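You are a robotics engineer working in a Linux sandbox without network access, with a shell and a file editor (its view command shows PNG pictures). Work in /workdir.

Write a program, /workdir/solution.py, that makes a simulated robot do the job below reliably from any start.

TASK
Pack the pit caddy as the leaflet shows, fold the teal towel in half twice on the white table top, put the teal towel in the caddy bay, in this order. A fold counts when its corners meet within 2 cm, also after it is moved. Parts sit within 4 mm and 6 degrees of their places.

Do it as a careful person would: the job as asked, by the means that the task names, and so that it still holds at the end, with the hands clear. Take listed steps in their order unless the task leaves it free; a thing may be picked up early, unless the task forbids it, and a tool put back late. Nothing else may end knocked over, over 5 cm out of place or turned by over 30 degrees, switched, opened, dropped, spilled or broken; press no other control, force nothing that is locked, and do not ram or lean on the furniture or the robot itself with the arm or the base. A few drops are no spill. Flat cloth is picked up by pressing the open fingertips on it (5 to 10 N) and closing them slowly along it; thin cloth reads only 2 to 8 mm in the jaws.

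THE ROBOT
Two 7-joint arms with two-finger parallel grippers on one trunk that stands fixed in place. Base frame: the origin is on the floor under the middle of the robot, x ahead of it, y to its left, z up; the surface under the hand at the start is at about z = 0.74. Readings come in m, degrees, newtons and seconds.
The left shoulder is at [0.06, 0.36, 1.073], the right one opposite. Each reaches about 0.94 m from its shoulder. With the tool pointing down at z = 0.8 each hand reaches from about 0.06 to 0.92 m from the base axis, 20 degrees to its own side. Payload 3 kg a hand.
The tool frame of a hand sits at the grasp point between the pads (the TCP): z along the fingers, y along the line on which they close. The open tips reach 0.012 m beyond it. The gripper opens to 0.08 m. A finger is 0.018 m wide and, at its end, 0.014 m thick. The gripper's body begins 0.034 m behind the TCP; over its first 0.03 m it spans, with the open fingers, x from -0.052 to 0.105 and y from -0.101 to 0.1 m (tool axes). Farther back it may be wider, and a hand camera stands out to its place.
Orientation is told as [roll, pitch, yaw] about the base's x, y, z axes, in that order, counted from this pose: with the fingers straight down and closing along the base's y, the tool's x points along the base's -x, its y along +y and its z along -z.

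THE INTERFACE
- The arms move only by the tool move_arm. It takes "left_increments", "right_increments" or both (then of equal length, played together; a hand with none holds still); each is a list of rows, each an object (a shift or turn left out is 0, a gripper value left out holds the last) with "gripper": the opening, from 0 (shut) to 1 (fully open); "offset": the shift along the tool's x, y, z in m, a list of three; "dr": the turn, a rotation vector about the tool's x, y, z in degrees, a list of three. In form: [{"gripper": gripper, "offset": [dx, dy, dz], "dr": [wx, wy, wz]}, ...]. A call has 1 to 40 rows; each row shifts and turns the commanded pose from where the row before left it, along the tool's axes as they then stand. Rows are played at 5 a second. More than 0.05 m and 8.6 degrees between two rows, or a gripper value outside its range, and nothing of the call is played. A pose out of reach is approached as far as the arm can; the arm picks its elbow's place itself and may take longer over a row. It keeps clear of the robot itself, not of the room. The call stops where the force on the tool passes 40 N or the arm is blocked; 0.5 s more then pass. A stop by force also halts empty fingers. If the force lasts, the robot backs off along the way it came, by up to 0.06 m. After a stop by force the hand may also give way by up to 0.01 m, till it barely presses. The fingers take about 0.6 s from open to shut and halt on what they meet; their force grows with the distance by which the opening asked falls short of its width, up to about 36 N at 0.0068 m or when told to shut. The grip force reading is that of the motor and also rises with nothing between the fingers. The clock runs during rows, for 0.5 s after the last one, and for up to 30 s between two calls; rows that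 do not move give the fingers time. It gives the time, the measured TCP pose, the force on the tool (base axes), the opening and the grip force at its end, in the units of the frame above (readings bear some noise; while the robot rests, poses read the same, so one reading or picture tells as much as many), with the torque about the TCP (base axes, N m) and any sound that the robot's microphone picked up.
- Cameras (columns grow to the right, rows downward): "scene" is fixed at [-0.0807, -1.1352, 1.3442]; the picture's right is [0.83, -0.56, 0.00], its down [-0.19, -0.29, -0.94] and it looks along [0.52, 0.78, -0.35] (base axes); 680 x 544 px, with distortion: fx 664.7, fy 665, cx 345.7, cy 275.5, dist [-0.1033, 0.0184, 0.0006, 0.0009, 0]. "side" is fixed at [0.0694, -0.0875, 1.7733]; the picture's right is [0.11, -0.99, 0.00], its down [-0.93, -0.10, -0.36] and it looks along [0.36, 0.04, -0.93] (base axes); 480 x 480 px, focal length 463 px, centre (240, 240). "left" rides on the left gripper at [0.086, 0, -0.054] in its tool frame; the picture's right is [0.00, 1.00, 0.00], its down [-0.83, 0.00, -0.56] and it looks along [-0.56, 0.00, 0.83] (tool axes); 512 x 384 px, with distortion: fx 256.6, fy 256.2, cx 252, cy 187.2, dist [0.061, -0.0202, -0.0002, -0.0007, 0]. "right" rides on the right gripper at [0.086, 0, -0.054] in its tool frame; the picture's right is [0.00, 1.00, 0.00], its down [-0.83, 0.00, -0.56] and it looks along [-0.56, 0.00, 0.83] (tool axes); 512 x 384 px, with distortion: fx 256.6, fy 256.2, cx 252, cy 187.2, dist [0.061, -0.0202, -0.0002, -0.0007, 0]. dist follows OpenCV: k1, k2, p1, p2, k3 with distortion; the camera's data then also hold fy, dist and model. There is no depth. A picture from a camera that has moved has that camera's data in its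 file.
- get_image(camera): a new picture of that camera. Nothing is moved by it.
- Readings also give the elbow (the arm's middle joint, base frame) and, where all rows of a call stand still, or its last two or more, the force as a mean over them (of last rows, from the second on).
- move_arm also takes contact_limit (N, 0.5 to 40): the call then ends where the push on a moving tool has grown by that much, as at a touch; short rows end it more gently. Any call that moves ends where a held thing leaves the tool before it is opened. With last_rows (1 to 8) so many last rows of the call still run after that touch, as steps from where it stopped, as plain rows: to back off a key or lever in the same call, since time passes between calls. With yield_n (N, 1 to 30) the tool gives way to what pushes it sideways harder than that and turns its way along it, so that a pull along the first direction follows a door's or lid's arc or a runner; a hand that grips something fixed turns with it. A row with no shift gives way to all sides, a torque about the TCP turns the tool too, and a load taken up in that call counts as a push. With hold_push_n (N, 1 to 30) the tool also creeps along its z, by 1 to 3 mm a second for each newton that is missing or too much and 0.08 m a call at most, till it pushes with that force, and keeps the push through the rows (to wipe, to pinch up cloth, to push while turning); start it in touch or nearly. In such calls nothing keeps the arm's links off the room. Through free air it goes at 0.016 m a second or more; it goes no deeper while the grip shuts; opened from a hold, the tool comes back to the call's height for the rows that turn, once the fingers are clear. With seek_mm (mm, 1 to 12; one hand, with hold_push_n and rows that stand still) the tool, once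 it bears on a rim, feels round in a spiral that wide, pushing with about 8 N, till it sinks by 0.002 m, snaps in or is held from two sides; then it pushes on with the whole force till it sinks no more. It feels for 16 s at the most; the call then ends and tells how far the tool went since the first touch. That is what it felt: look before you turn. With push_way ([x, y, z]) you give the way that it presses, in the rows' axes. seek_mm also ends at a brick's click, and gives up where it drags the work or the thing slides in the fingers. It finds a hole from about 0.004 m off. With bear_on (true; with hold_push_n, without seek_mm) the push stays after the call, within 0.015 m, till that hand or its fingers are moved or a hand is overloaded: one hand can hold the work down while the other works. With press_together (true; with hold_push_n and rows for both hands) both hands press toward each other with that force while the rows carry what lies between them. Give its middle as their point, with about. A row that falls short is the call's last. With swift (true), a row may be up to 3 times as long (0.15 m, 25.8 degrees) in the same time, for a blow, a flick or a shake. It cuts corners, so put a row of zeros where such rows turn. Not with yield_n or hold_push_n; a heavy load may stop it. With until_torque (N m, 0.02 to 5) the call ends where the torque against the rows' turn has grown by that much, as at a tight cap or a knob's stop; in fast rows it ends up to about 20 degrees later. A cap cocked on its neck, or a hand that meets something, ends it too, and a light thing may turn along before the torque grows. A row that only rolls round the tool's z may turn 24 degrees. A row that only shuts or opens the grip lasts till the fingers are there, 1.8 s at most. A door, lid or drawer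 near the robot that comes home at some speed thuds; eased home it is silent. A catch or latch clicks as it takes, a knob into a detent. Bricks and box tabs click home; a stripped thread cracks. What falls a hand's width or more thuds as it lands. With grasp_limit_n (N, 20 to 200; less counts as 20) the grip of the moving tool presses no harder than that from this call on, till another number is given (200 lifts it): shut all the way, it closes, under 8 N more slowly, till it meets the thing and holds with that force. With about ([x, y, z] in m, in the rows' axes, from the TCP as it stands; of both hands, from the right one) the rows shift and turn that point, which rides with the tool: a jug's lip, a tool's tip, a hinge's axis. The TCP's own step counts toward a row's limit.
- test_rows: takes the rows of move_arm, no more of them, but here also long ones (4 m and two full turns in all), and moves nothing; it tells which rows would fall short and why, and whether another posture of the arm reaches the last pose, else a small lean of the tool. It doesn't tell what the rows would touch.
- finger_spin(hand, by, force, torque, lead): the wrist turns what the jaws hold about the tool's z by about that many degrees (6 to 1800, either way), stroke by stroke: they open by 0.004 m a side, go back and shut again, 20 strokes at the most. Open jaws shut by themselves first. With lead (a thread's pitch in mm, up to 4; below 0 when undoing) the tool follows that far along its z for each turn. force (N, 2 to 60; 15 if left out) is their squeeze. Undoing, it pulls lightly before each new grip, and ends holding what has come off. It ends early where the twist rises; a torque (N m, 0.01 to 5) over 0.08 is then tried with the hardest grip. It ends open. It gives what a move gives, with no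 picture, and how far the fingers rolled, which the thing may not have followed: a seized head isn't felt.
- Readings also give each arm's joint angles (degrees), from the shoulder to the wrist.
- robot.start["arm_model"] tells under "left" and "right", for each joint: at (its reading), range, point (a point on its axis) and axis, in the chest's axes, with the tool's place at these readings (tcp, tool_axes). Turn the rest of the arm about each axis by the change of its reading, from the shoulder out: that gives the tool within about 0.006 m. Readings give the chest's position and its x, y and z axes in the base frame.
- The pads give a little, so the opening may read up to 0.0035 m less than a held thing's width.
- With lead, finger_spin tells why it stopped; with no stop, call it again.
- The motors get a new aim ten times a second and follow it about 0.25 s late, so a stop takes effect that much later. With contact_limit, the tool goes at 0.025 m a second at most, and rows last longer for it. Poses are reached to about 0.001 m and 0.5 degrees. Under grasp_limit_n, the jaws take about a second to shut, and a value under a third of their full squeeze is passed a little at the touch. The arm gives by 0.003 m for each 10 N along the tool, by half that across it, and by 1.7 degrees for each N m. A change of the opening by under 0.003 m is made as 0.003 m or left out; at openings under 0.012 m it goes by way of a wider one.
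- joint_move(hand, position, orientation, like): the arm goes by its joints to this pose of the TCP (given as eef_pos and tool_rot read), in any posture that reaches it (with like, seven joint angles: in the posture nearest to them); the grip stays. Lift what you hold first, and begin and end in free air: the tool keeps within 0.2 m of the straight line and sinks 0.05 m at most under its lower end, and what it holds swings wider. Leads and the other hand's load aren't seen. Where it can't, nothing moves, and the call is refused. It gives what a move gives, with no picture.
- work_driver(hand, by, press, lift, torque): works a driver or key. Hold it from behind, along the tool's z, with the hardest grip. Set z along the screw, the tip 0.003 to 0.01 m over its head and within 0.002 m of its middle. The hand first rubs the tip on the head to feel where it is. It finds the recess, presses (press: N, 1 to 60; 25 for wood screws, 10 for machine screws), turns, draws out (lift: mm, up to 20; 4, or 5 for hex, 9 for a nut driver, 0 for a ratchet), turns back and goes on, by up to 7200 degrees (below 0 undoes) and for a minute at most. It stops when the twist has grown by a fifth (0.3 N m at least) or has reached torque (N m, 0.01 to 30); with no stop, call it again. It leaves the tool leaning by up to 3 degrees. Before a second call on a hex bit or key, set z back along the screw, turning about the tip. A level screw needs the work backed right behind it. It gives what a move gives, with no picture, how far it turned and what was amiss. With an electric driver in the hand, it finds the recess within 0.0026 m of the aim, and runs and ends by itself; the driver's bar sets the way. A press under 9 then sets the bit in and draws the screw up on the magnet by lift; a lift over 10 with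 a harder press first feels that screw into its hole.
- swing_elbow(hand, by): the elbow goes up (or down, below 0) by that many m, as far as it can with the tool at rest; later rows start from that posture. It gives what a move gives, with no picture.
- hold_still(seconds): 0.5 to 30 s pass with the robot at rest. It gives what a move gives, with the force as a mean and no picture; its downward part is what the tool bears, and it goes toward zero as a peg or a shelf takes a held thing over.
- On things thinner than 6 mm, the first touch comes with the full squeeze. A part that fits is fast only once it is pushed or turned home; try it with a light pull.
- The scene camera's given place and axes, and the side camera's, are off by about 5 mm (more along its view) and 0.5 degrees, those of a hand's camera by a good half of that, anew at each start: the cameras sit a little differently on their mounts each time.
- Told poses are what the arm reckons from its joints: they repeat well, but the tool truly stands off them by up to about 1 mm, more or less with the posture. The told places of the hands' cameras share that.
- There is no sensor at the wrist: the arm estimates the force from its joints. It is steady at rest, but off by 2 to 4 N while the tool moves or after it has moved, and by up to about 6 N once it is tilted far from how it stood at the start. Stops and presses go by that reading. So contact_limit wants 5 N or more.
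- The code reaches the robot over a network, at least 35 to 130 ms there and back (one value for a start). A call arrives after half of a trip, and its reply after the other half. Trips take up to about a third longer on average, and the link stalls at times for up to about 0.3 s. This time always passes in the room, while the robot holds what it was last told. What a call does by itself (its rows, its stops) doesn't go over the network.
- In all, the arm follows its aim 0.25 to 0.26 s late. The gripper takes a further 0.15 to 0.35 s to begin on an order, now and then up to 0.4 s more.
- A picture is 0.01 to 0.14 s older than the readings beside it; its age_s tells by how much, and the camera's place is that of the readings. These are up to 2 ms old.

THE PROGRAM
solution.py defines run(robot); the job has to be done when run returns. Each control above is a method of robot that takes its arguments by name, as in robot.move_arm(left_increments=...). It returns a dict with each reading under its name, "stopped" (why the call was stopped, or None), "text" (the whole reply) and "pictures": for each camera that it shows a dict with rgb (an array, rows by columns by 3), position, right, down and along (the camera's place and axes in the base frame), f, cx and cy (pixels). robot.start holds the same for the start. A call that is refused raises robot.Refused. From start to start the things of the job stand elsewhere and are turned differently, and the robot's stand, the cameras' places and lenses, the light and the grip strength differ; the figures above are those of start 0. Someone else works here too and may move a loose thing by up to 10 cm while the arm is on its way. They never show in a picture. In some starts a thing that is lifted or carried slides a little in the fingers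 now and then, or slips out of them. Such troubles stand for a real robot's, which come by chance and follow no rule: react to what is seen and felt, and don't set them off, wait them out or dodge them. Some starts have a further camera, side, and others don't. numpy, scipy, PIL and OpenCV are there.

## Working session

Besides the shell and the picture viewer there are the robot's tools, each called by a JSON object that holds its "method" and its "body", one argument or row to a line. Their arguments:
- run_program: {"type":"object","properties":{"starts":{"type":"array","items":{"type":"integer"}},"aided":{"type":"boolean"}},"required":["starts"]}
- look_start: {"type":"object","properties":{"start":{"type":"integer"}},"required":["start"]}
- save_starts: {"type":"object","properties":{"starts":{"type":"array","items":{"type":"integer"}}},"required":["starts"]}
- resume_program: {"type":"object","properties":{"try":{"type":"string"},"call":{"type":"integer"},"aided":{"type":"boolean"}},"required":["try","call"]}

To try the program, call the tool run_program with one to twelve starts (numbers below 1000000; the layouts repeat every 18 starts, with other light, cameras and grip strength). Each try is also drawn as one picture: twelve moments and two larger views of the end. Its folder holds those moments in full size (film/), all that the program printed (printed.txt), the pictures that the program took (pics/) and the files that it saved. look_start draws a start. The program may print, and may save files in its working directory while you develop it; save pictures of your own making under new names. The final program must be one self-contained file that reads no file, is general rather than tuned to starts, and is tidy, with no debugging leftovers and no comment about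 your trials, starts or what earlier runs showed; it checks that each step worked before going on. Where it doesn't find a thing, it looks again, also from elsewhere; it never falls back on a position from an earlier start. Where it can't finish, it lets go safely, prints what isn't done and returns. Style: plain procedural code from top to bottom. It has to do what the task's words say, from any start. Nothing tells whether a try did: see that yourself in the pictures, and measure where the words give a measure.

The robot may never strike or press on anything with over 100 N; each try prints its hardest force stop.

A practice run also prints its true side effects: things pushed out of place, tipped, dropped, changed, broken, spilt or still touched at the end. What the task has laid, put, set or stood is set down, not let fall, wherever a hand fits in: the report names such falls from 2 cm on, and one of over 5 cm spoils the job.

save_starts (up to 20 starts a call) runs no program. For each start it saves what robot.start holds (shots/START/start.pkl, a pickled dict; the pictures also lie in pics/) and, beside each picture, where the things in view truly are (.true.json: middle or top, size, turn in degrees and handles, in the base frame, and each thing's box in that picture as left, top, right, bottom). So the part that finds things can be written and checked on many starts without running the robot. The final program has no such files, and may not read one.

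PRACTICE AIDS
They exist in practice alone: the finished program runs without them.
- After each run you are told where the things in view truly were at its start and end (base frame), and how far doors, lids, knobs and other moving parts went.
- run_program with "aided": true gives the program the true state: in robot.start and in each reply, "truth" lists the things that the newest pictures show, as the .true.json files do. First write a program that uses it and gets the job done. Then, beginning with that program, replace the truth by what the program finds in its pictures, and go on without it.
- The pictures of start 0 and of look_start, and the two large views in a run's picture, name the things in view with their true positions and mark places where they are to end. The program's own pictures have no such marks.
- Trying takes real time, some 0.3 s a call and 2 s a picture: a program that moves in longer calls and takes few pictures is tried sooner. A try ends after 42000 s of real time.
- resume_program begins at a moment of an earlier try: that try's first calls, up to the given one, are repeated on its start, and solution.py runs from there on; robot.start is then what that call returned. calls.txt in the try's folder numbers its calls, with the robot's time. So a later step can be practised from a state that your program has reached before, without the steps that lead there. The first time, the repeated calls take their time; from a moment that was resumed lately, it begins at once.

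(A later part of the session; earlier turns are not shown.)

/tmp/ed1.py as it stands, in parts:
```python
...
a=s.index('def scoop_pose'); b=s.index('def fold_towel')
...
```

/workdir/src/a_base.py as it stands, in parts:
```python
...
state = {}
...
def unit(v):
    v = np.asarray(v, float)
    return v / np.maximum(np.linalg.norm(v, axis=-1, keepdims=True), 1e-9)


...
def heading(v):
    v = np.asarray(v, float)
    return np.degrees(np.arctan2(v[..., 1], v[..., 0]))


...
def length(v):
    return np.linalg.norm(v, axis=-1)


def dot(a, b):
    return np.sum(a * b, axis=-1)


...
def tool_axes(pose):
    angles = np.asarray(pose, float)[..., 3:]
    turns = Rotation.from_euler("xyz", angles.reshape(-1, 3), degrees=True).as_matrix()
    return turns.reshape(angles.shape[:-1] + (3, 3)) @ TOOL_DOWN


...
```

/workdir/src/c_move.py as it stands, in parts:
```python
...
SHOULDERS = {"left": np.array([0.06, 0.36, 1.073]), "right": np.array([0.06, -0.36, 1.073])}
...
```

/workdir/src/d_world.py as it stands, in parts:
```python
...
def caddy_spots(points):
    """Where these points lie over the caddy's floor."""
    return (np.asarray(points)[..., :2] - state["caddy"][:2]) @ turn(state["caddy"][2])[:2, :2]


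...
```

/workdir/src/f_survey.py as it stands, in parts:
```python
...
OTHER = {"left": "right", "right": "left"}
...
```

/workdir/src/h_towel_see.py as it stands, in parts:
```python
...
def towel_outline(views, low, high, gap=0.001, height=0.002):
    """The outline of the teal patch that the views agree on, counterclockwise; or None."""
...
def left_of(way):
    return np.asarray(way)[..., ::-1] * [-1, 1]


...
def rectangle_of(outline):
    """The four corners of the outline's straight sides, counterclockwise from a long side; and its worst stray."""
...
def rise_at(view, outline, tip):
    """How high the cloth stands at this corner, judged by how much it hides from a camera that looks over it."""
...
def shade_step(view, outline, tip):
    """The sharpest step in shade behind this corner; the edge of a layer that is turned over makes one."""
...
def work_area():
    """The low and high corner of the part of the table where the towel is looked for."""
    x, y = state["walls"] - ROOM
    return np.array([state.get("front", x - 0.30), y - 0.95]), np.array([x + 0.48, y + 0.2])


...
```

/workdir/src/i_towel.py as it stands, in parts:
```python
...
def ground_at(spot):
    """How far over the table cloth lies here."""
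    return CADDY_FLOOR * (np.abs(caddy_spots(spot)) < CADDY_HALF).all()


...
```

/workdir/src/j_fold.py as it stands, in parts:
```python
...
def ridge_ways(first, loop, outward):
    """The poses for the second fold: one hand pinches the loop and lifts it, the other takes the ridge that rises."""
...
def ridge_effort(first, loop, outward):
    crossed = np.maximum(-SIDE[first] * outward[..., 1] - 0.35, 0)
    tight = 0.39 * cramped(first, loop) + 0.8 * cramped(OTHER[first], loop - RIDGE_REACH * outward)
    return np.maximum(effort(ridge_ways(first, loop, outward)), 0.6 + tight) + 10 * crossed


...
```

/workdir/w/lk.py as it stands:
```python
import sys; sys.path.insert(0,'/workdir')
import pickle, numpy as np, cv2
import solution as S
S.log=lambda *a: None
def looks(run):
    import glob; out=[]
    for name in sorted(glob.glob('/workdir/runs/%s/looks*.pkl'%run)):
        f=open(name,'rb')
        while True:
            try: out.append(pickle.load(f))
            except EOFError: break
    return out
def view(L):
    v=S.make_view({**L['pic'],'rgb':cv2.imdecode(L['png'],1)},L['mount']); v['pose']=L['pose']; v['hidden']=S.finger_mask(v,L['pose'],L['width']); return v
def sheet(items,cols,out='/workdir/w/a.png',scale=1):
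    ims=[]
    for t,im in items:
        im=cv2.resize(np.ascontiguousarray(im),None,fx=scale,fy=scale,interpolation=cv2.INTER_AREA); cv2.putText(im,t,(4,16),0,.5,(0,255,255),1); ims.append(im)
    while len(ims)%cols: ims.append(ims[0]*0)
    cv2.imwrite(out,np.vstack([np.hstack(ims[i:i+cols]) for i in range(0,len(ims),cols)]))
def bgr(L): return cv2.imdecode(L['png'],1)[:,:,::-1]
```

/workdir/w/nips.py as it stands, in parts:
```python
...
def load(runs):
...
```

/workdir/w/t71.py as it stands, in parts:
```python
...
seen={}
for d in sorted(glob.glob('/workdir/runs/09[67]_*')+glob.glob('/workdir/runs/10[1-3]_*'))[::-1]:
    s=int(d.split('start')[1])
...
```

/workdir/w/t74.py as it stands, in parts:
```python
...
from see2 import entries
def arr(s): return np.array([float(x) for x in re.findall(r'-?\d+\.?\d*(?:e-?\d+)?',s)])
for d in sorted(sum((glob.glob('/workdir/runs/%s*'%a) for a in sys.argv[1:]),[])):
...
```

```bash
cd /workdir/w; cat > t79.py <<'E'
from lk import *
import glob,os
from multiprocessing import Pool
def do(run):
    Ls=sorted(looks(run),key=lambda L:L['n']); out=[]
    for i,L in enumerate(Ls):
        st=L['state']; t=[t for t in (L['truth'] or []) if 'towel' in t['name']]
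        if not t or 'room' not in st: continue
        tc=np.array(t[0]['own_corners']); S.state.update(st)
        if st['folds']==1 and L['by'] in('see_towel','<listcomp>') and L['hand']=='right' and Ls[i-1]['n']==L['n']-1:
            V=[view(Ls[i-1]),view(L)]; o=S.towel_outline(V,*S.work_area()); raw=[Ls[i-1],L]
        elif st['folds']==2 and L['by']=='look_from':
            V=[view(L)]; o=S.towel_outline(V,*S.work_area(),height=.004); raw=[L]+[x for x in Ls[i+1:i+2] if x['by']=='corners_meet']
        else: continue
        if o is None: continue
        out.append(dict(run=run,n=L['n'],folds=st['folds'],o=o,tc=tc,way=st['way'],raw=raw,bay=bool((np.abs(S.caddy_spots(o)-S.BAY)<S.BAY_HALF+.002).all())))
    return out
def data():
    f='/workdir/w/folded.pkl'; D=pickle.load(open(f,'rb')) if os.path.exists(f) else {}
    runs=[r for r in sorted(os.path.basename(d) for d in glob.glob('/workdir/runs/1*')) if r not in D and r[:3]>'100' and os.path.exists('/workdir/runs/%s/looks.pkl'%r)]
    if runs:
        with Pool(2) as p: D.update(zip(runs,p.map(do,runs)))
        pickle.dump(D,open(f,'wb'))
    return [e for r in sorted(D) for e in D[r]]
def strays(o,cs):
    normals=S.left_of(S.unit(np.roll(cs,-1,0)-cs)); return S.dot(o[:,None]-cs,normals).min(1)
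if __name__=='__main__':
  rows=[]
  for e in data():
    if e['folds']!=int(sys.argv[1]): continue
    o,w,tc=e['o'],e['way'],e['tc']; S.state.update(e['raw'][0]['state']); cs,stray=S.rectangle_of(o); off=strays(o,cs)
    sides=np.roll(cs,-1,0)-cs; lead=(-S.left_of(S.unit(sides))@w).argmax(); size=S.STRIP if e['folds']==1 else S.PACKET
    ex=S.length(np.roll(sides,-lead,0))-list(size[:2])*2
    if stray>.03 or np.abs(ex).max()>.03: continue
    if e['folds']==1:
        tips=cs[np.argsort(cs@w)[:2]]; g=S.length(tc[[0,2]]-tc[[1,3]]).max(); g2=S.length((tc[[0,2]]-tc[[1,3]])[:,:2]).max()
    else:
        tips=cs[[S.length(cs-np.median(tc[:,:2],0)).argmin()]]; g=S.length(tc[:,None]-tc).max(); g2=S.length((tc[:,None]-tc)[...,:2]).max()
    near=S.length(o[:,None]-tips).min(1)<.07; V=[view(x) for x in e['raw']]
    rise=max(S.rise_at(max(V,key=lambda v:S.length(v['at'][:2]-t)/(v['at'][2]-.74)),o,t)-S.ground_at(t) for t in tips); sh=max(S.shade_step(v,o,t) for v in V for t in tips)
    rows.append((e['bay'],g,'%s%s %4d %s g%2d/%2d near %2d,%2d miss %2d all %2d ex %3d %3d %3d %3d r%2d s%3d'%(e['run'][2],e['run'][-2:],e['n'],'B' if e['bay'] else 't',g*1000,g2*1000,-1000*off[near].min(),1000*off[near].max(),1000*S.length(o[:,None]-tips).min(0).max(),1000*stray,*(ex*1000),rise*1000,sh*1000)))
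  for r in sorted(rows): print(r[2])
E
time python3 t79.py 2
```

```text
381  558 t g 8/ 8 near  1, 5 miss  8 all  5 ex   0  -3   3  -1 r11 s 28
402  653 t g 9/ 9 near  1, 2 miss  3 all  2 ex  -3   0   0  -4 r10 s 26
370  732 t g10/ 9 near  1, 4 miss  5 all  4 ex  -3  -4   0  -1 r 6 s 73
499  861 t g11/ 9 near  1, 4 miss  6 all  4 ex   0  -5   0  -3 r 7 s 45
370  750 t g12/12 near  2, 3 miss  5 all  3 ex  -1  -3  -1  -1 r11 s 79
402  630 t g12/12 near  1, 2 miss  3 all  3 ex  -2  -4   0   0 r 5 s 28
275  581 t g12/12 near  2, 5 miss  7 all 10 ex  -1  -5   4   1 r 5 s 23
499  879 t g13/11 near  1, 4 miss  6 all  4 ex   0  -4   1  -2 r 8 s 80
163 1743 t g14/13 near  1, 1 miss  2 all  2 ex   1  -4   0   0 r 6 s 31
386  607 t g14/13 near  0, 1 miss  2 all  2 ex  -1  -2   0   0 r 5 s 23
386  624 t g14/13 near  1, 1 miss  2 all  2 ex  -2   0   0  -2 r 7 s 31
490  746 t g14/14 near  1, 3 miss  5 all  7 ex  -4   0   7  -2 r 8 s 34
489 1007 t g15/13 near  2, 1 miss  1 all  2 ex  -1  -2  -2  -4 r13 s 31
381  542 t g15/15 near  1, 6 miss 10 all  7 ex  -2  -1   6  -2 r 5 s 37
166 1672 t g16/13 near  3, 2 miss  3 all  3 ex  -1  -1  -2  -4 r 6 s 39
489  989 t g16/16 near  2, 1 miss  1 all  3 ex   0  -4  -2  -1 r 6 s 36
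165 1207 t g16/11 near  3, 1 miss  1 all  7 ex  -2  -2   2  -1 r 6 s 28
493  602 t g17/17 near  2, 1 miss  2 all 13 ex  -1  -8   8   1 r 6 s 34
166 1640 t g17/15 near  4, 2 miss  3 all  4 ex  -1   0  -2  -2 r 5 s 54
165 1181 t g17/15 near  3, 2 miss  2 all  7 ex  -3  -7   3   2 r 5 s 37
492  781 t g17/17 near  2, 2 miss  3 all  2 ex  -5  -2   2  -3 r 5 s 26
272  560 t g18/18 near  1, 4 miss  6 all  4 ex  -1  -4   2  -2 r 6 s 34
492  758 t g18/18 near  2, 1 miss  2 all  3 ex  -4  -4   3   3 r 5 s 18
165  927 t g18/17 near  2, 2 miss  4 all  6 ex  -1   1   3  -1 r 5 s 33
162 1574 t g19/17 near  1, 0 miss  1 all 10 ex  -3  -4   6  -3 r 6 s 20
163 1718 t g19/18 near  1, 1 miss  2 all  2 ex   0  -3   0   0 r 6 s 53
272  541 t g19/18 near  1, 3 miss  5 all  3 ex  -1  -3   3  -1 r 5 s 28
380  947 t g19/19 near  2, 6 miss  9 all  6 ex   1   0   0  -7 r11 s 29
380  931 t g19/19 near  2, 6 miss  9 all  6 ex   1   0   0  -4 r 5 s 34
490  728 t g19/19 near  1, 4 miss  6 all 10 ex  -3   2   9  -2 r 5 s 30
495 1234 t g20/18 near  2, 1 miss  1 all  7 ex  -2  -1   6  -2 r12 s 24
162 1557 t g21/15 near  2, 1 miss  0 all  6 ex  -6  -3   0  -6 r 5 s 19
169 1482 t g21/21 near  1, 1 miss  2 all 11 ex  -2   0   9   0 r 7 s 33
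165  956 t g21/21 near  2, 3 miss  5 all  9 ex  -2   0   9  -2 r 5 s 28
385 2130 t g21/20 near  3, 4 miss  6 all  4 ex  -1   0   4  -2 r13 s 33
385 2112 t g21/21 near  5, 4 miss  6 all  4 ex  -3   0   4   0 r 5 s 38
275  565 t g21/21 near  2, 5 miss  7 all  9 ex  -2  -5   1   1 r 5 s 26
487 1270 t g21/13 near  2, 1 miss  1 all  2 ex  -2  -7  -2   1 r18 s 20
495 1216 t g22/21 near  1, 1 miss  1 all  7 ex  -2   0   7  -4 r 6 s 17
491 1269 t g23/19 near  1, 1 miss  1 all  2 ex   0   2  -1  -4 r14 s 28
278  647 t g23/10 near  1, 2 miss  1 all  3 ex  -1   0   0  -3 r 5 s 23
483  955 t g24/24 near  2, 2 miss  3 all  2 ex  -2  -2   3  -5 r11 s 22
278  663 t g24/10 near  1, 2 miss  2 all  3 ex  -2  -2   1  -4 r 6 s 28
167 1720 t g24/19 near  4, 2 miss  3 all  4 ex  -2 -15  10   3 r 0 s258
491 1251 t g24/19 near  2, 1 miss  2 all  3 ex  -1   0  -1  -2 r 6 s 31
491  952 t g25/23 near  3, 1 miss  0 all  6 ex  -3   1   0  -1 r23 s 39
483  937 t g25/25 near  2, 3 miss  4 all  3 ex  -3  -2   1  -4 r 6 s 18
271 1448 t g25/18 near  1, 2 miss  2 all 14 ex  -4   1  12  -6 r 5 s 39
487 1252 t g26/18 near  3, 2 miss  0 all  3 ex  -3  -6   0   0 r 7 s 20
499 1121 t g27/24 near  2, 2 miss  1 all  6 ex   0   0   4  -5 r21 s 27
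491  933 t g28/27 near  2, 1 miss  1 all  7 ex  -3   0   0   0 r 5 s 22
488  888 t g29/28 near  2, 4 miss  6 all  7 ex  14  -6   3   0 r 6 s 75
499 1105 t g32/26 near  1, 1 miss  1 all  9 ex   0   0   5  -3 r 6 s 45
167 1689 t g34/33 near  2, 1 miss  2 all  3 ex  -2  -4   0  -1 r 5 s 30
384  995 t g35/31 near  2, 1 miss  2 all  7 ex   0   0   2   3 r22 s 47
384  976 t g35/31 near  3, 1 miss  2 all  6 ex  -1  -1   2   5 r 6 s 42
167 1661 t g37/33 near  1, 1 miss  1 all  3 ex  -1  -3   0   1 r 6 s 32
384 1654 t g37/37 near  1, 2 miss  3 all  9 ex  -1  -2   8   0 r 6 s 30
384 1634 t g39/39 near  0, 2 miss  3 all 11 ex  -2  -1   9  -2 r 5 s 35
488 1236 t g49/38 near  1,16 miss 24 all 16 ex   0   4  18  -2 r 6 s111
487  813 t g52/52 near  1, 3 miss  4 all  6 ex   0   0  -2  -4 r 7 s 91
487  795 t g52/52 near  1, 3 miss  4 all  7 ex   0   0  -3  -2 r 5 s 70
168 1055 t g55/55 near  3, 1 miss  2 all  3 ex   0  -5  -3  -2 r 6 s 35
488  609 t g58/58 near  1,11 miss 15 all 11 ex  -8   2  16   0 r 6 s 26
168 1072 t g59/59 near  1, 1 miss  2 all  2 ex   0  -2  -3  -4 r 6 s 24
165 1524 t g63/62 near  4,21 miss 27 all 21 ex  -5  15  21  11 r 6 s162
381  581 B g 6/ 6 near  0, 5 miss  7 all  5 ex   0   2   6   0 r 9 s 36
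402  677 B g 8/ 7 near  1, 2 miss  3 all  2 ex   0   2   0   2 r 9 s 21
490  770 B g 8/ 7 near  1, 3 miss  5 all  5 ex  -4   0   7   1 r 7 s 29
492  805 B g 9/ 8 near  0, 2 miss  3 all  2 ex  -2   2   1   0 r 6 s 21
272  602 B g 9/ 8 near  0, 3 miss  5 all  3 ex  -1  -2   4   4 r-4 s 32
386  648 B g10/ 6 near  1, 0 miss  2 all  2 ex   0   2   0   1 r 8 s 23
483  978 B g12/11 near  1, 2 miss  4 all  2 ex  -1   2   5  -1 r12 s 18
163 1759 B g12/ 6 near  0, 1 miss  2 all  3 ex   0   0   2   0 r-4 s 47
384 1679 B g12/11 near  0, 1 miss  2 all  5 ex   0   1   7   1 r 6 s 33
380  968 B g12/12 near  1, 3 miss  5 all  3 ex   2   4   0  -1 r12 s 33
163 1778 B g12/ 8 near  1, 1 miss  2 all  2 ex   2   0   0   0 r-4 s 35
166 1691 B g13/ 9 near  1, 1 miss  2 all  2 ex   0   0   0   0 r-4 s 42
275  607 B g13/13 near  1, 6 miss  8 all  6 ex   0   1   3   1 r-4 s 33
166 1712 B g14/11 near  2, 1 miss  3 all  2 ex   0   0   0   1 r-4 s 37
489 1037 B g15/11 near  1, 2 miss  3 all  2 ex   0   1   0   2 r14 s 32
489 1049 B g15/11 near  2, 1 miss  2 all 15 ex   2  -9   0   6 r 1 s 31
495 1264 B g17/13 near  1, 1 miss  0 all  5 ex   0   1   8   1 r12 s 21
499  902 B g18/17 near  1, 3 miss  5 all  3 ex   1   0   3   0 r 5 s 94
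385 2153 B g21/19 near  2, 3 miss  4 all  3 ex   0   1   6   0 r12 s 26
491 1291 B g21/15 near  1, 1 miss  1 all  2 ex  -2   2   3   1 r15 s 30
278  701 B g22/ 8 near  1, 1 miss  2 all  3 ex  -1   1   3   0 r-4 s 24
167 1705 B g63/63 near  2, 4 miss  5 all  4 ex  -1  -3   0   4 r-4 s143
real	0m37.955s
user	1m7.875s
sys	0m4.266s
```

```bash
cd /workdir; cd w; python3 t79.py 1 | awk '$0 ~ /^[34]/' 
```

```text
381  515 t g 5/ 5 near  2, 7 miss  9 all  6 ex   2   0  -1  -5 r 6 s 40
490  677 t g 5/ 4 near  0, 8 miss  9 all  8 ex   2  -3   1  -4 r13 s 37
386  578 t g 6/ 6 near  2, 6 miss  8 all  6 ex  -5  -6  -2  -2 r 4 s 31
490  695 t g 6/ 6 near  1, 3 miss  4 all  5 ex   2  -2   1  -3 r11 s 33
370  702 t g 7/ 7 near  0, 9 miss 13 all  9 ex   0  -2   5  -6 r 8 s 66
402  597 t g 7/ 7 near  2, 4 miss  6 all  4 ex   3  -5   1 -10 r 5 s 31
385  561 t g 7/ 7 near  1, 4 miss  6 all  4 ex   4  -4   2  -7 r 8 s 23
380  780 t g 8/ 8 near  1,11 miss 14 all 11 ex   1   0   0  -2 r15 s 53
370  652 t g 8/ 7 near  1, 7 miss 10 all  7 ex   1  -2   2  -4 r 7 s 79
489  955 t g 8/ 7 near  1, 1 miss  3 all  3 ex   3  -4   0  -4 r14 s 36
495 1183 t g 8/ 8 near  3, 3 miss  5 all  5 ex   0  -4   1  -7 r 3 s 30
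489  934 t g 9/ 7 near  1, 5 miss  7 all  5 ex   2  -4   0  -2 r17 s 37
499  563 t g 9/ 9 near  1, 4 miss  6 all  4 ex   3  -4   4  -4 r 7 s 26
492  722 t g10/10 near  2, 4 miss  5 all  4 ex   1  -4   4  -4 r 5 s 27
493  575 t g10/10 near  2, 4 miss  6 all  4 ex   2  -4   2  -3 r 4 s 33
483  908 t g11/11 near  2, 2 miss  4 all  2 ex   2  -4   1  -2 r 4 s 31
380  904 t g12/12 near  0, 9 miss 12 all  9 ex   0  -1   3  -3 r14 s 45
487 1221 t g12/ 7 near  0, 2 miss  3 all  2 ex   0  -6   0  -4 r14 s 37
385 2085 t g13/13 near  1, 5 miss  7 all  5 ex   0  -4   2   0 r15 s 32
370 1129 t g14/12 near  2,10 miss 15 all 10 ex   0  -7   4  -6 r10 s 62
384 1601 t g14/ 8 near  1, 5 miss  8 all  6 ex   4  -4   4  -3 r12 s 38
491  897 t g15/ 7 near  1, 3 miss  5 all  3 ex   4   0   0  -4 r11 s 33
487 1206 t g15/ 8 near  1, 6 miss  7 all  6 ex  -2  -5   0  -6 r15 s 30
499  548 t g16/16 near  0, 6 miss  7 all  6 ex   2  -2   3  -6 r15 s 50
382 2205 t g17/16 near  3,10 miss 10 all 10 ex   0  -9  -3  -3 r 6 s170
370 2414 t g17/16 near  1,14 miss 21 all 15 ex  -1  -3  -1  -4 r13 s 79
499 1442 t g18/ 7 near  1, 4 miss  7 all  4 ex   3   0   4  -1 r18 s 30
488 1207 t g18/10 near  1, 6 miss  9 all  6 ex  -1  -3   3   0 r11 s 32
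385 1200 t g19/18 near  2, 7 miss  8 all  7 ex   6  -4   5 -11 r15 s 82
499 1427 t g19/ 6 near  1, 6 miss  7 all  6 ex   2  -4   1   1 r17 s 37
382  716 t g20/19 near  2, 6 miss  7 all  6 ex   3   0   1  -6 r 4 s246
370  995 t g20/20 near  3, 9 miss 11 all  9 ex   0  -1   0  -5 r 8 s 88
499  805 t g20/20 near  0, 7 miss 10 all  7 ex   1   0   2  -5 r13 s 39
491 1217 t g21/14 near  0, 6 miss  8 all  6 ex   3  -2   1  -5 r 4 s 41
499 1078 t g22/ 8 near  0, 4 miss  6 all  4 ex   3  -5   1  -4 r12 s 39
385 1340 t g22/17 near  0,10 miss 12 all 10 ex   4  -3   1   0 r10 s 30
382  766 t g24/23 near  2, 4 miss  6 all  4 ex   0   0   4  -7 r 6 s207
495 1165 t g24/24 near  3, 6 miss  8 all  6 ex  -2  -2   0  -9 r15 s 29
497  897 t g26/26 near  3, 9 miss 13 all  9 ex   2  -1   1  -1 r 7 s193
499  820 t g26/26 near  0, 7 miss 10 all  7 ex   1   0   6  -4 r 8 s 45
483  886 t g27/26 near  1, 3 miss  5 all  3 ex   1  -5   2  -4 r17 s142
384 1420 t g27/20 near  2, 8 miss 10 all  8 ex   5  -4   1  -6 r10 s 87
497 1000 t g28/28 near  4,11 miss 15 all 11 ex   3  -2   0  -1 r 3 s209
384 1479 t g28/18 near  2, 7 miss  8 all  7 ex   5  -4   2  -4 r10 s108
385  790 t g29/29 near  1, 9 miss 10 all  9 ex   0  -3  -1  -3 r11 s 89
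488  858 t g29/28 near  3, 5 miss  8 all  5 ex   3   4  -2   0 r10 s 56
497  983 t g30/30 near  3,11 miss 14 all 11 ex   3   0   1  -1 r 4 s208
370 2208 t g30/28 near  3, 9 miss 11 all  9 ex   6   8  -6  -8 r14 s198
488  833 t g31/29 near  3,12 miss 15 all 12 ex  -5   2   0  -6 r14 s 68
384 1234 t g32/32 near  1,11 miss 11 all 11 ex   5  -6   1  -8 r12 s 63
385 1996 t g33/33 near  3,26 miss 36 all 25 ex   7  12   9 -10 r 9 s121
495  645 t g34/34 near  3, 7 miss  9 all  8 ex   3   4   3  -5 r 3 s 46
499 1063 t g34/22 near  0, 5 miss  7 all  5 ex   2  -9   2  -2 r11 s161
384  943 t g34/32 near  2, 7 miss  9 all  7 ex   3  -5   0  -9 r10 s 31
385  964 t g35/35 near  2, 8 miss 11 all  8 ex   4  12   0   8 r10 s112
497  881 t g36/36 near  1, 4 miss  6 all  4 ex   3   0   4  -1 r 3 s152
370 1917 t g38/35 near  2,12 miss 11 all 12 ex   6  -3  -5  -6 r16 s260
370 1079 t g39/39 near  2, 5 miss  7 all  5 ex   4  11   1  12 r 9 s 39
382 2513 t g40/40 near 11,14 miss 19 all 15 ex   5   3   0  -7 r 5 s170
380  725 t g43/43 near  0, 7 miss 10 all  7 ex   0  16  -1   9 r11 s 35
487 1016 t g43/42 near  1,19 miss 20 all 19 ex   0  -6  -1  -9 r18 s 75
495  988 t g43/43 near  8, 7 miss  9 all  8 ex  -3  -3  -9  -4 r11 s 39
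487 1041 t g46/46 near  4, 9 miss 12 all  9 ex  -6  -8   1 -11 r27 s 38
493 1332 t g49/49 near  3, 7 miss  8 all  7 ex   2  -5   0  -2 r13 s 94
382 1369 t g49/45 near  1, 8 miss 11 all  8 ex   3  -3   1  -1 r15 s 61
487  770 t g50/50 near  0, 7 miss  8 all  7 ex   0  -7   0  -9 r11 s 50
493 1308 t g52/52 near  1, 7 miss  8 all  7 ex   4  -1   0  -3 r11 s162
385 1581 t g52/52 near  2, 7 miss  8 all  9 ex  -1  -8   0  -3 r11 s 38
487  755 t g53/53 near  0, 6 miss  6 all  6 ex   0  -6   1  -5 r11 s111
488  579 t g54/54 near  7, 4 miss  6 all  7 ex   4   3  -1  -9 r 8 s 75
488  556 t g55/54 near  7, 5 miss  7 all  7 ex   1   2  -4  -7 r 8 s108
```

```bash
cd /workdir; awk '$1>=563 && $1<=612' runs/104_start99/log.txt | grep -v -E "TRUE|RECT|rise_at|shade_step|roughness" | cut -c1-420 | head -50; cat src/c_move.py
```

```text
 563  911.5 free_hems -> [] 
 563  911.5 > fold_across  [ 0.5485 -0.0696] [0.489  0.8723]
 564  911.5  in_reach -> True 
 566  914.5  SWING fold_across right [0.1361, -0.329, 1.389] [0.1361, -0.329, 1.389] [   4.    0.   18.  155.   75.   17. -111.] [   4.    0.   18.  155.   76.   17. -111.]
 567  915.3  edge_near view567l [ 0.5485 -0.0696] [0.489  0.8723] -> [ 0.5476 -0.0713] 
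 567  915.3  > take_ridge  left [ 0.5476 -0.0713] [0.489  0.8723]
 569  916.6     move None [] [l, [ 0.5467 -0.0728  0.7589], [-1.3 -0.3  0.7], 0.045]
 570  918.2     move None [] [l, [ 0.5467 -0.0727  0.756 ], [0.3 0.3 3.3], 0.003, [-0.22  0.04  0.16], [   0.2  -14.6 -119.2]]
 571  924.3    nip  {left:[   0.5468   -0.0727    0.7539    0.      -15.     -119.2752]} -> True {left:0.003,right:0.045} 
 571  924.3   pinch_loop -> True 
 575  931.0   TEXT right hand out of reach, approached as far as the arm can: row 11 (row 11: joint 5, 6, 7 at its end (1 is at the shoulder); short by 0.008 m and 1.0 degrees)
 575  934.9  take_ridge -> True 
 575  934.9  RIDGE left True {left:0.003,right:0.0051} {left:[   0.5457   -0.0727    0.9725    0.1     -14.3    -119.3   ],right:[  0.4897  -0.1754   0.9538   0.1    -22.3     61.    ]}
 576  934.9    short: right hand would fall short: row 1, 2, 3, 4, 5, 6, 7, 8 (row 1: joint 5, 6, 7 at its end (1 is at the shoulder); short by 0.036 m 
 576  934.9   in_reach -> False 
 577  934.9    short: left hand would fall short: row 4, 5 (row 4: the arm would meet the other arm; short by 0.023 m and 8.0 degrees; another posture o
 577  934.9   in_reach -> False 
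 578  934.9    short: left hand would fall short: row 4, 5 (row 4: the arm would meet the other arm; short by 0.014 m and 5.0 degrees; another posture o
 578  934.9   in_reach -> False 
 579  934.9    short: right hand would fall short: row 1, 2, 3, 4, 5, 6, 7, 8 (row 1: joint 5, 6, 7 at its end (1 is at the shoulder); short by 0.04 m a
 579  934.9   in_reach -> False 
 580  934.9    short: left hand would fall short: row 4, 5 (row 4: the arm would meet the other arm; short by 0.027 m and 8.0 degrees; another posture o
 580  934.9   in_reach -> False 
 581  934.9    short: right hand would fall short: row 1, 2, 3, 4, 5, 6, 7, 8 (row 1: joint 5, 6, 7 at its end (1 is at the shoulder); short by 0.027 m 
 581  934.9   in_reach -> False 
 582  934.9    short: right hand would fall short: row 1, 2, 3, 4, 5, 6, 7, 8 (row 1: joint 5, 6, 7 at its end (1 is at the shoulder); short by 0.031 m 
 582  934.9   in_reach -> False 
 583  934.9    short: right hand would fall short: row 1, 2, 3, 4, 5, 6, 7, 8 (row 1: joint 5, 6, 7 at its end (1 is at the shoulder); short by 0.047 m 
 583  934.9   in_reach -> False 
 584  934.9    short: right hand would fall short: row 1, 2, 3, 4, 5, 6, 7, 8 (row 1: joint 6, 7 at its end (1 is at the shoulder); short by 0.026 m and
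 584  934.9   in_reach -> False 
 585  934.9    short: left hand would fall short: row 4, 5 (row 4: the arm would meet the other arm; short by 0.045 m and 14.0 degrees; another posture 
 585  934.9   in_reach -> False 
 586  934.9    short: right hand would fall short: row 1, 2, 3, 4, 5, 6, 7, 8 (row 1: joint 5, 6, 7 at its end (1 is at the shoulder); short by 0.046 m 
 586  934.9   in_reach -> False 
 587  934.9    short: left hand would fall short: row 4 (row 4: the arm would meet the other arm; short by 0.049 m and 24.0 degrees; another posture of 
 587  934.9   in_reach -> False 
 588  934.9    short: right hand would fall short: row 1, 2, 3, 4, 5, 6, 7, 8 (row 1: joint 5, 6, 7 at its end (1 is at the shoulder); short by 0.055 m 
 588  934.9   in_reach -> False 
 589  934.9    short: left hand would fall short: row 4 (row 4: the arm would meet the other arm; short by 0.046 m and 27.0 degrees; another posture of 
 589  934.9   in_reach -> False 
 590  934.9    short: right hand would fall short: row 1, 2, 3, 4, 5, 6, 7, 8 (row 1: joint 6, 7 at its end (1 is at the shoulder); short by 0.048 m and
 590  934.9   in_reach -> False 
 590  934.9  reach_lay -> None [0.5   0.866] [   0.55   -0.07    0.97    0.1   -14.3  -119.3 ] [  0.49  -0.18   0.95   0.1  -22.3   61.  ] 
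 590  934.9  > give_up 
 592  938.9   SWING mind_elbow right [0.3062, -0.382, 1.287] [0.306, -0.3831, 1.287] [ -19.   38.   46.  126.  129.  -14. -176.] [ -19.   38.   46.  126.  129.  -14. -176.]
 594  940.7   SWING mind_elbow right [0.3099, -0.373, 1.283] [0.3099, -0.373, 1.283] [ -16.   38.   43.  126.  128.  -12. -175.] [ -16.   38.   43.  125.  128.  -12. -175.]
 597  945.2   SWING mind_elbow right [0.2931, -0.4099, 1.297] [0.289, -0.3901, 1.304] [ -29.   38.   58.  126.  129.  -21. -177.] [ -23.   34.   48.  122.  152.  -19. -200.]
 597  946.4  give_up -> None 
 597  946.4 fold_across -> True 


# ---------------------------------------------------------------- moving

def note(reply, exact=()):
    """Keeps the readings, and from them the estimate of each hand's commanded pose."""
    state["reply"] = reply
    for hand in HANDS:
        pose = np.array(list(reply[hand + "_eef_pos"]) + list(reply[hand + "_tool_rot"]), float)
        aim = state["aim"].get(hand, pose)
        pose[3:] = aim[3:] + wrap(pose[3:] - aim[3:])
        error = pose - aim
        near = np.linalg.norm(error[:3]) < 0.002 and np.abs(error[3:]).max() < 0.8
        state["aim"][hand] = aim + error * (0.25 if near and hand not in exact else 1.0)
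        state["pose"][hand] = pose
        state["width"][hand] = reply[hand + "_gripper_width"]


def rows_through(poses):
    """The rows that lead from the first pose through the others."""
    rows = []
    for a, b in zip(poses, poses[1:]):
        axes = tool_axes(a)
        twist = Rotation.from_matrix(axes.T @ tool_axes(b)).as_rotvec(degrees=True)
        rows.append({"offset": (axes.T @ (b[:3] - a[:3])).tolist(), "dr": twist.tolist()})
    return rows


def fine_paths(ways, step, swing):
    """Each hand's waypoints cut into equally many steps, from its commanded pose on."""
    paths = {hand: [state["aim"][hand]] for hand in ways}
    for goals in zip(*ways.values()):
        gaps = [np.asarray(goal, float) - paths[hand][-1] for hand, goal in zip(ways, goals)]
        count = max(max(np.linalg.norm(gap[:3]) / step, np.hypot(abs(gap[3]) + abs(gap[5]), gap[4]) / swing)
                    for gap in gaps)
        for hand, goal in zip(ways, goals):
            paths[hand] += list(segment(paths[hand][-1], goal, max(int(np.ceil(count)), 1) + 1)[1:])
    return paths


def wall_gap(elbow):
    """How far an elbow may still swing before the arm touches the wall on the left."""
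    return state["walls"][1] - 0.055 - np.asarray(elbow)[..., 1]


def mind_elbow(robot, hand):
    """Raises an elbow that has swung outward, away from the wall beside the robot."""
    elbow = state["reply"][hand + "_elbow"]
    astray = SIDE[hand] * (elbow - arm_points(hand, state["pose"][hand])[0])[1]
    if astray > (0.015 if wall_gap(elbow) < 0.08 else 0.07):
        note(robot.swing_elbow(hand=hand, by=0.2))


def roomy(hand, pose):
    """The pose, moved ahead till the elbow no longer has to swing back behind the shoulder."""
    pose = np.array(pose, float)
    while arm_points(hand, pose)[0, 0] < SHOULDERS[hand][0] - 0.005:
        pose[0] += 0.01
    return pose


def move(robot, ways, step=0.04, opening=None, **options):
    """Moves hands through their waypoints together; returns why it stopped, or None."""
    paths = fine_paths(ways, step, 7.5)
    near_wall = "left" in ways and wall_gap(arm_points("left", np.array(paths["left"]))[:, 0]).min() < 0.13
    batch = 40 if step < 0.02 else 4 if near_wall else 10
    for first in range(0, len(next(iter(paths.values()))) - 1, batch):
        rows = {}
        for hand, path in paths.items():
            stretch = path[first:first + batch + 1]
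            rows[hand + "_increments"] = rows_through(stretch)
            if opening is not None:
                rows[hand + "_increments"][0]["gripper"] = float(np.clip(opening / 0.08, 0, 1))
            state["aim"][hand] = stretch[-1]
        reply = robot.move_arm(**rows, **options)
        note(reply, exact=ways if reply["stopped"] else ())
        for hand in ways if step > 0.01 and not options else ():
            mind_elbow(robot, hand)
        if reply["stopped"] or "out of reach" in reply["text"]:
            return reply["stopped"] or "out of reach"
    return None


def go(robot, hand, *poses, **options):
    return move(robot, {hand: poses}, **options)


def trust_readings(*hands):
    """Counts the next move from the measured pose, which takes out the arm's steady error."""
    for hand in hands:
        state["aim"][hand] = state["pose"][hand].copy()


def set_jaws(robot, hand, opening, **options):
    note(robot.move_arm(**{hand + "_increments": [{"gripper": float(np.clip(opening / 0.08, 0, 1))}]}, **options))
    return state["width"][hand]


def in_reach(robot, ways):
    """Whether the arms can follow these waypoints from where they are."""
    paths = fine_paths(ways, 1.0, 45.0)
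    try:
        reply = robot.test_rows(**{hand + "_increments": rows_through(path) for hand, path in paths.items()})
    except robot.Refused:
        return False
    return "fall short" not in reply["text"]


def at_height(pose, height):
    return np.r_[pose[:2], state["table"] + height, pose[3:]]


def raised(pose, by):
    return np.asarray(pose, float) + [0, 0, by, 0, 0, 0]


SHOULDERS = {"left": np.array([0.06, 0.36, 1.073]), "right": np.array([0.06, -0.36, 1.073])}
SIDE = {"left": 1.0, "right": -1.0}


def wrist_yaw(hand, place, yaw):
    """The yaw as the wrist can reach it at this place, and how many degrees it has to spare."""
    middle = heading(np.asarray(place)[..., :2] - SHOULDERS[hand][:2]) - 45.0 * SIDE[hand]
    off = wrap(yaw - middle)
    return middle + off, 164.0 - np.abs(off)


def strain(hand, poses):
    """How awkward poses are for the arm, from 0 (easy) to 1 and more (not to be used)."""
    fingers = tool_axes(poses)[..., 2]
    wrist = poses[..., :3] - 0.207 * fingers - SHOULDERS[hand]
    stretch = length(wrist)
    bend = 10 + 100 * stretch - np.degrees(np.arcsin(dot(fingers[..., :2], unit(wrist[..., :2]))))
    return np.max([0 * stretch, (stretch - 0.68) / 0.11, (0.42 - stretch) / 0.12, (40 - bend) / 20,
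                   (60 - wrist_yaw(hand, poses, poses[..., 5])[1]) / 45], axis=0)


ARM_RADII = np.array([0.08, 0.08, 0.08, 0.08, 0.075, 0.06, 0.05, 0.035, 0.035, 0.025])


def arm_points(hand, poses):
    """Points along an arm whose elbow is up, from the elbow to the hand's camera."""
    across, along, fingers = np.moveaxis(tool_axes(poses), -1, 0)
    flange = poses[..., :3] - 0.207 * fingers - SHOULDERS[hand]
    wrist = flange - 0.088 * unit(flange - dot(flange, fingers)[..., None] * fingers)
    reach, line = length(wrist)[..., None], unit(wrist)
    out = (0.327 ** 2 - 0.393 ** 2 + reach ** 2) / (2 * reach)
    elbow = out * line + np.sqrt(np.maximum(0.327 ** 2 - out ** 2, 0)) * unit(UP - line[..., 2:] * line)
    palm = flange + 0.13 * fingers
    points = [*np.linspace(elbow, wrist, 5), flange, flange + 0.07 * fingers,
              palm + 0.07 * along, palm - 0.07 * along, palm + 0.09 * across]
    return np.stack(points, -2) + SHOULDERS[hand]


def effort(ways, apart=0.09):
    """The worst strain along the hands' ways; it counts too if the arms aren't this far apart."""
    worst = [strain(hand, poses) for hand, poses in ways.items()]
    if len(ways) == 2:
        left, right = (arm_points(hand, ways[hand]) for hand in HANDS)
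        gaps = length(left[..., None, :] - right[..., None, :, :]) - ARM_RADII - ARM_RADII[:, None]
        worst.append((apart - gaps.min(axis=(-2, -1))) / 0.08)
    return np.max(worst, axis=(0, -1))


def hand_blocks(opening):
    """The hand as boxes in its tool frame: low corners and high corners."""
    half = opening / 2
    blocks = [([-0.020, -0.102, -0.055], [0.020, 0.102, -0.034]),
              ([-0.030, -0.103, -0.125], [0.030, 0.103, -0.055]),
              ([-0.052, -0.030, -0.090], [-0.030, 0.030, -0.050]),
              ([0.072, -0.016, -0.082], [0.108, 0.016, -0.043]),
              ([0.030, -0.007, -0.105], [0.060, 0.007, -0.079]),
              ([0.060, -0.007, -0.090], [0.080, 0.007, -0.069]),
              ([-0.060, -0.090, -0.170], [0.060, 0.090, -0.125]),
              ([-0.075, -0.075, -0.290], [0.075, 0.075, -0.170])]
    for thick, top, bottom in ((0.015, -0.008, 0.012), (0.019, -0.014, -0.008), (0.023, -0.02, -0.014),
                               (0.027, -0.034, -0.02)):
        blocks.append(([-0.010, half, top], [0.010, half + thick, bottom]))
        blocks.append(([-0.010, -half - thick, top], [0.010, -half, bottom]))
    return np.array(blocks, np.float32).transpose(1, 0, 2)


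def clearance(pose, opening, cloud):
    """The least distance from the hand at this pose to the cloud's points; 0 at the table or a wall."""
    axes = tool_axes(pose)
    low, high = hand_blocks(opening)
    middles, sizes = pose[:3] + (low + high) / 2 @ axes.T, (high - low) / 2 @ np.abs(axes.T)
    if (middles - sizes)[:, 2].min() < state["table"] + 0.001 or ((middles + sizes)[:, :2] > state["walls"]).any():
        return 0.0
    local = ((cloud - pose[:3]) @ axes).astype(np.float32)
    local = local[(np.abs(local[:, :2]).max(axis=1) < 0.14) & (local[:, 2] < 0.045)]
    if not len(local):
        return 0.03
    outside = np.maximum(np.maximum(low - local[:, None], local[:, None] - high), 0)
    return min(0.03, float(np.sqrt((outside ** 2).sum(axis=2).min())))
```

```bash
cd /workdir/w; cat t71.py; cat > t80.py <<'E'
from lk import *
import re,glob
def arr(s): return np.array([float(x) for x in re.findall(r'-?\d+\.?\d*(?:e-?\d+)?',s)])
rows=[]
for d in sorted(glob.glob('/workdir/runs/10[1-9]_*')+glob.glob('/workdir/runs/09[67]_*')):
    Ls=open(d+'/log.txt').read().splitlines()
    for i,l in enumerate(Ls):
        if '> take_ridge' not in l: continue
        first=l.split()[4]; a=arr(l[l.index('['):]); loop,out=a[:2],a[2:4]; sec=S.OTHER[first]
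        j=next((k for k in range(i,len(Ls)) if 'fold_across ->' in Ls[k]),len(Ls)); blk=Ls[i:j]
        if not any('take_ridge' in b and 'True' in b for b in blk): continue
        sw=[b for b in Ls[i-4:i] if 'SWING fold_across' in b]
        take=S.ridge_ways(first,loop,out)[sec][2]; f=S.tool_axes(take)[:,2]; fl=take[:3]-.207*f-S.SHOULDERS[sec]; r=S.unit(fl[:2])
        tilt=np.degrees(np.arcsin([f[:2]@r,f[:2]@S.left_of(r)]))
        rows.append((10+100*S.length(fl)-tilt[0],'%s %s loop %.2f %.2f out %4.0f stretch %.3f tilt %3.0f %3.0f eff %.2f %s %s %s'%(d[-11:],first[0],*loop,S.heading(out),S.length(fl),*tilt,S.ridge_effort(first,loop,out),arr(sw[-1][sw[-1].rindex('['):]).astype(int)[3:] if sw else '','OOR'*any('out of reach' in b for b in blk),'GIVEUP'*any('give_up' in b for b in blk)+' short%d'%sum('short:' in b for b in blk))))
for b,t in sorted(rows): print('%3.0f'%b,t)
E
python3 t80.py
```

```text
from lk import *
import glob,os
seen={}
for d in sorted(glob.glob('/workdir/runs/09[67]_*')+glob.glob('/workdir/runs/10[1-3]_*'))[::-1]:
    s=int(d.split('start')[1])
    if s%18 in seen or not os.path.exists(d+'/state.pkl'): continue
    st=pickle.load(open(d+'/state.pkl','rb'))
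    if 'room' not in st: continue
    seen[s%18]=d
pickle.dump(seen,open('layouts.pkl','wb'))
for k,d in sorted(seen.items()):
    S.state.update(pickle.load(open(d+'/state.pkl','rb'))); S.state['way']=np.zeros(2); S.state['parts']=[]
    txt=''
    L=S.strip_lays({'left':-15,'right':-15},.35)
    for lead in(1,-1):
        Q=sorted([l for l in L if l[1][3]==lead],key=lambda l:l[0])
        if not Q: txt+=' none'; continue
        c,f,w=Q[0]; loop=f[:2]+.015*S.travel(f); e=[S.ridge_effort(h,loop,S.travel(f)) for h in S.HANDS]
        txt+=' | %+d c%.2f %s later %.2f %.2f len %.3f'%(lead,c,f[:3].round(2),*np.minimum(e,9),S.length(w['left'][-1,:2]-w['left'][0,:2]))
    print('%2d'%k,S.state['caddy'][:2].round(2),round(S.state['front'],2),txt)Traceback (most recent call last):
  File "/workdir/w/t80.py", line 13, in <module>
    take=S.ridge_ways(first,loop,out)[sec][2]; f=S.tool_axes(take)[:,2]; fl=take[:3]-.207*f-S.SHOULDERS[sec]; r=S.unit(fl[:2])
         ~~~~~~~~~~~~^^^^^^^^^^^^^^^^
  File "/workdir/solution.py", line 2068, in ridge_ways
    pinch = fingertips_down(loop + LOOP_OUT * outward, wrist_yaw(first, loop, heading(-outward))[0], LOOP_PITCH)
  File "/workdir/solution.py", line 1654, in fingertips_down
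    height = state["table"] + FINGERTIP[2] * cos + edge * sin
             ~~~~~^^^^^^^^^
KeyError: 'table'
```

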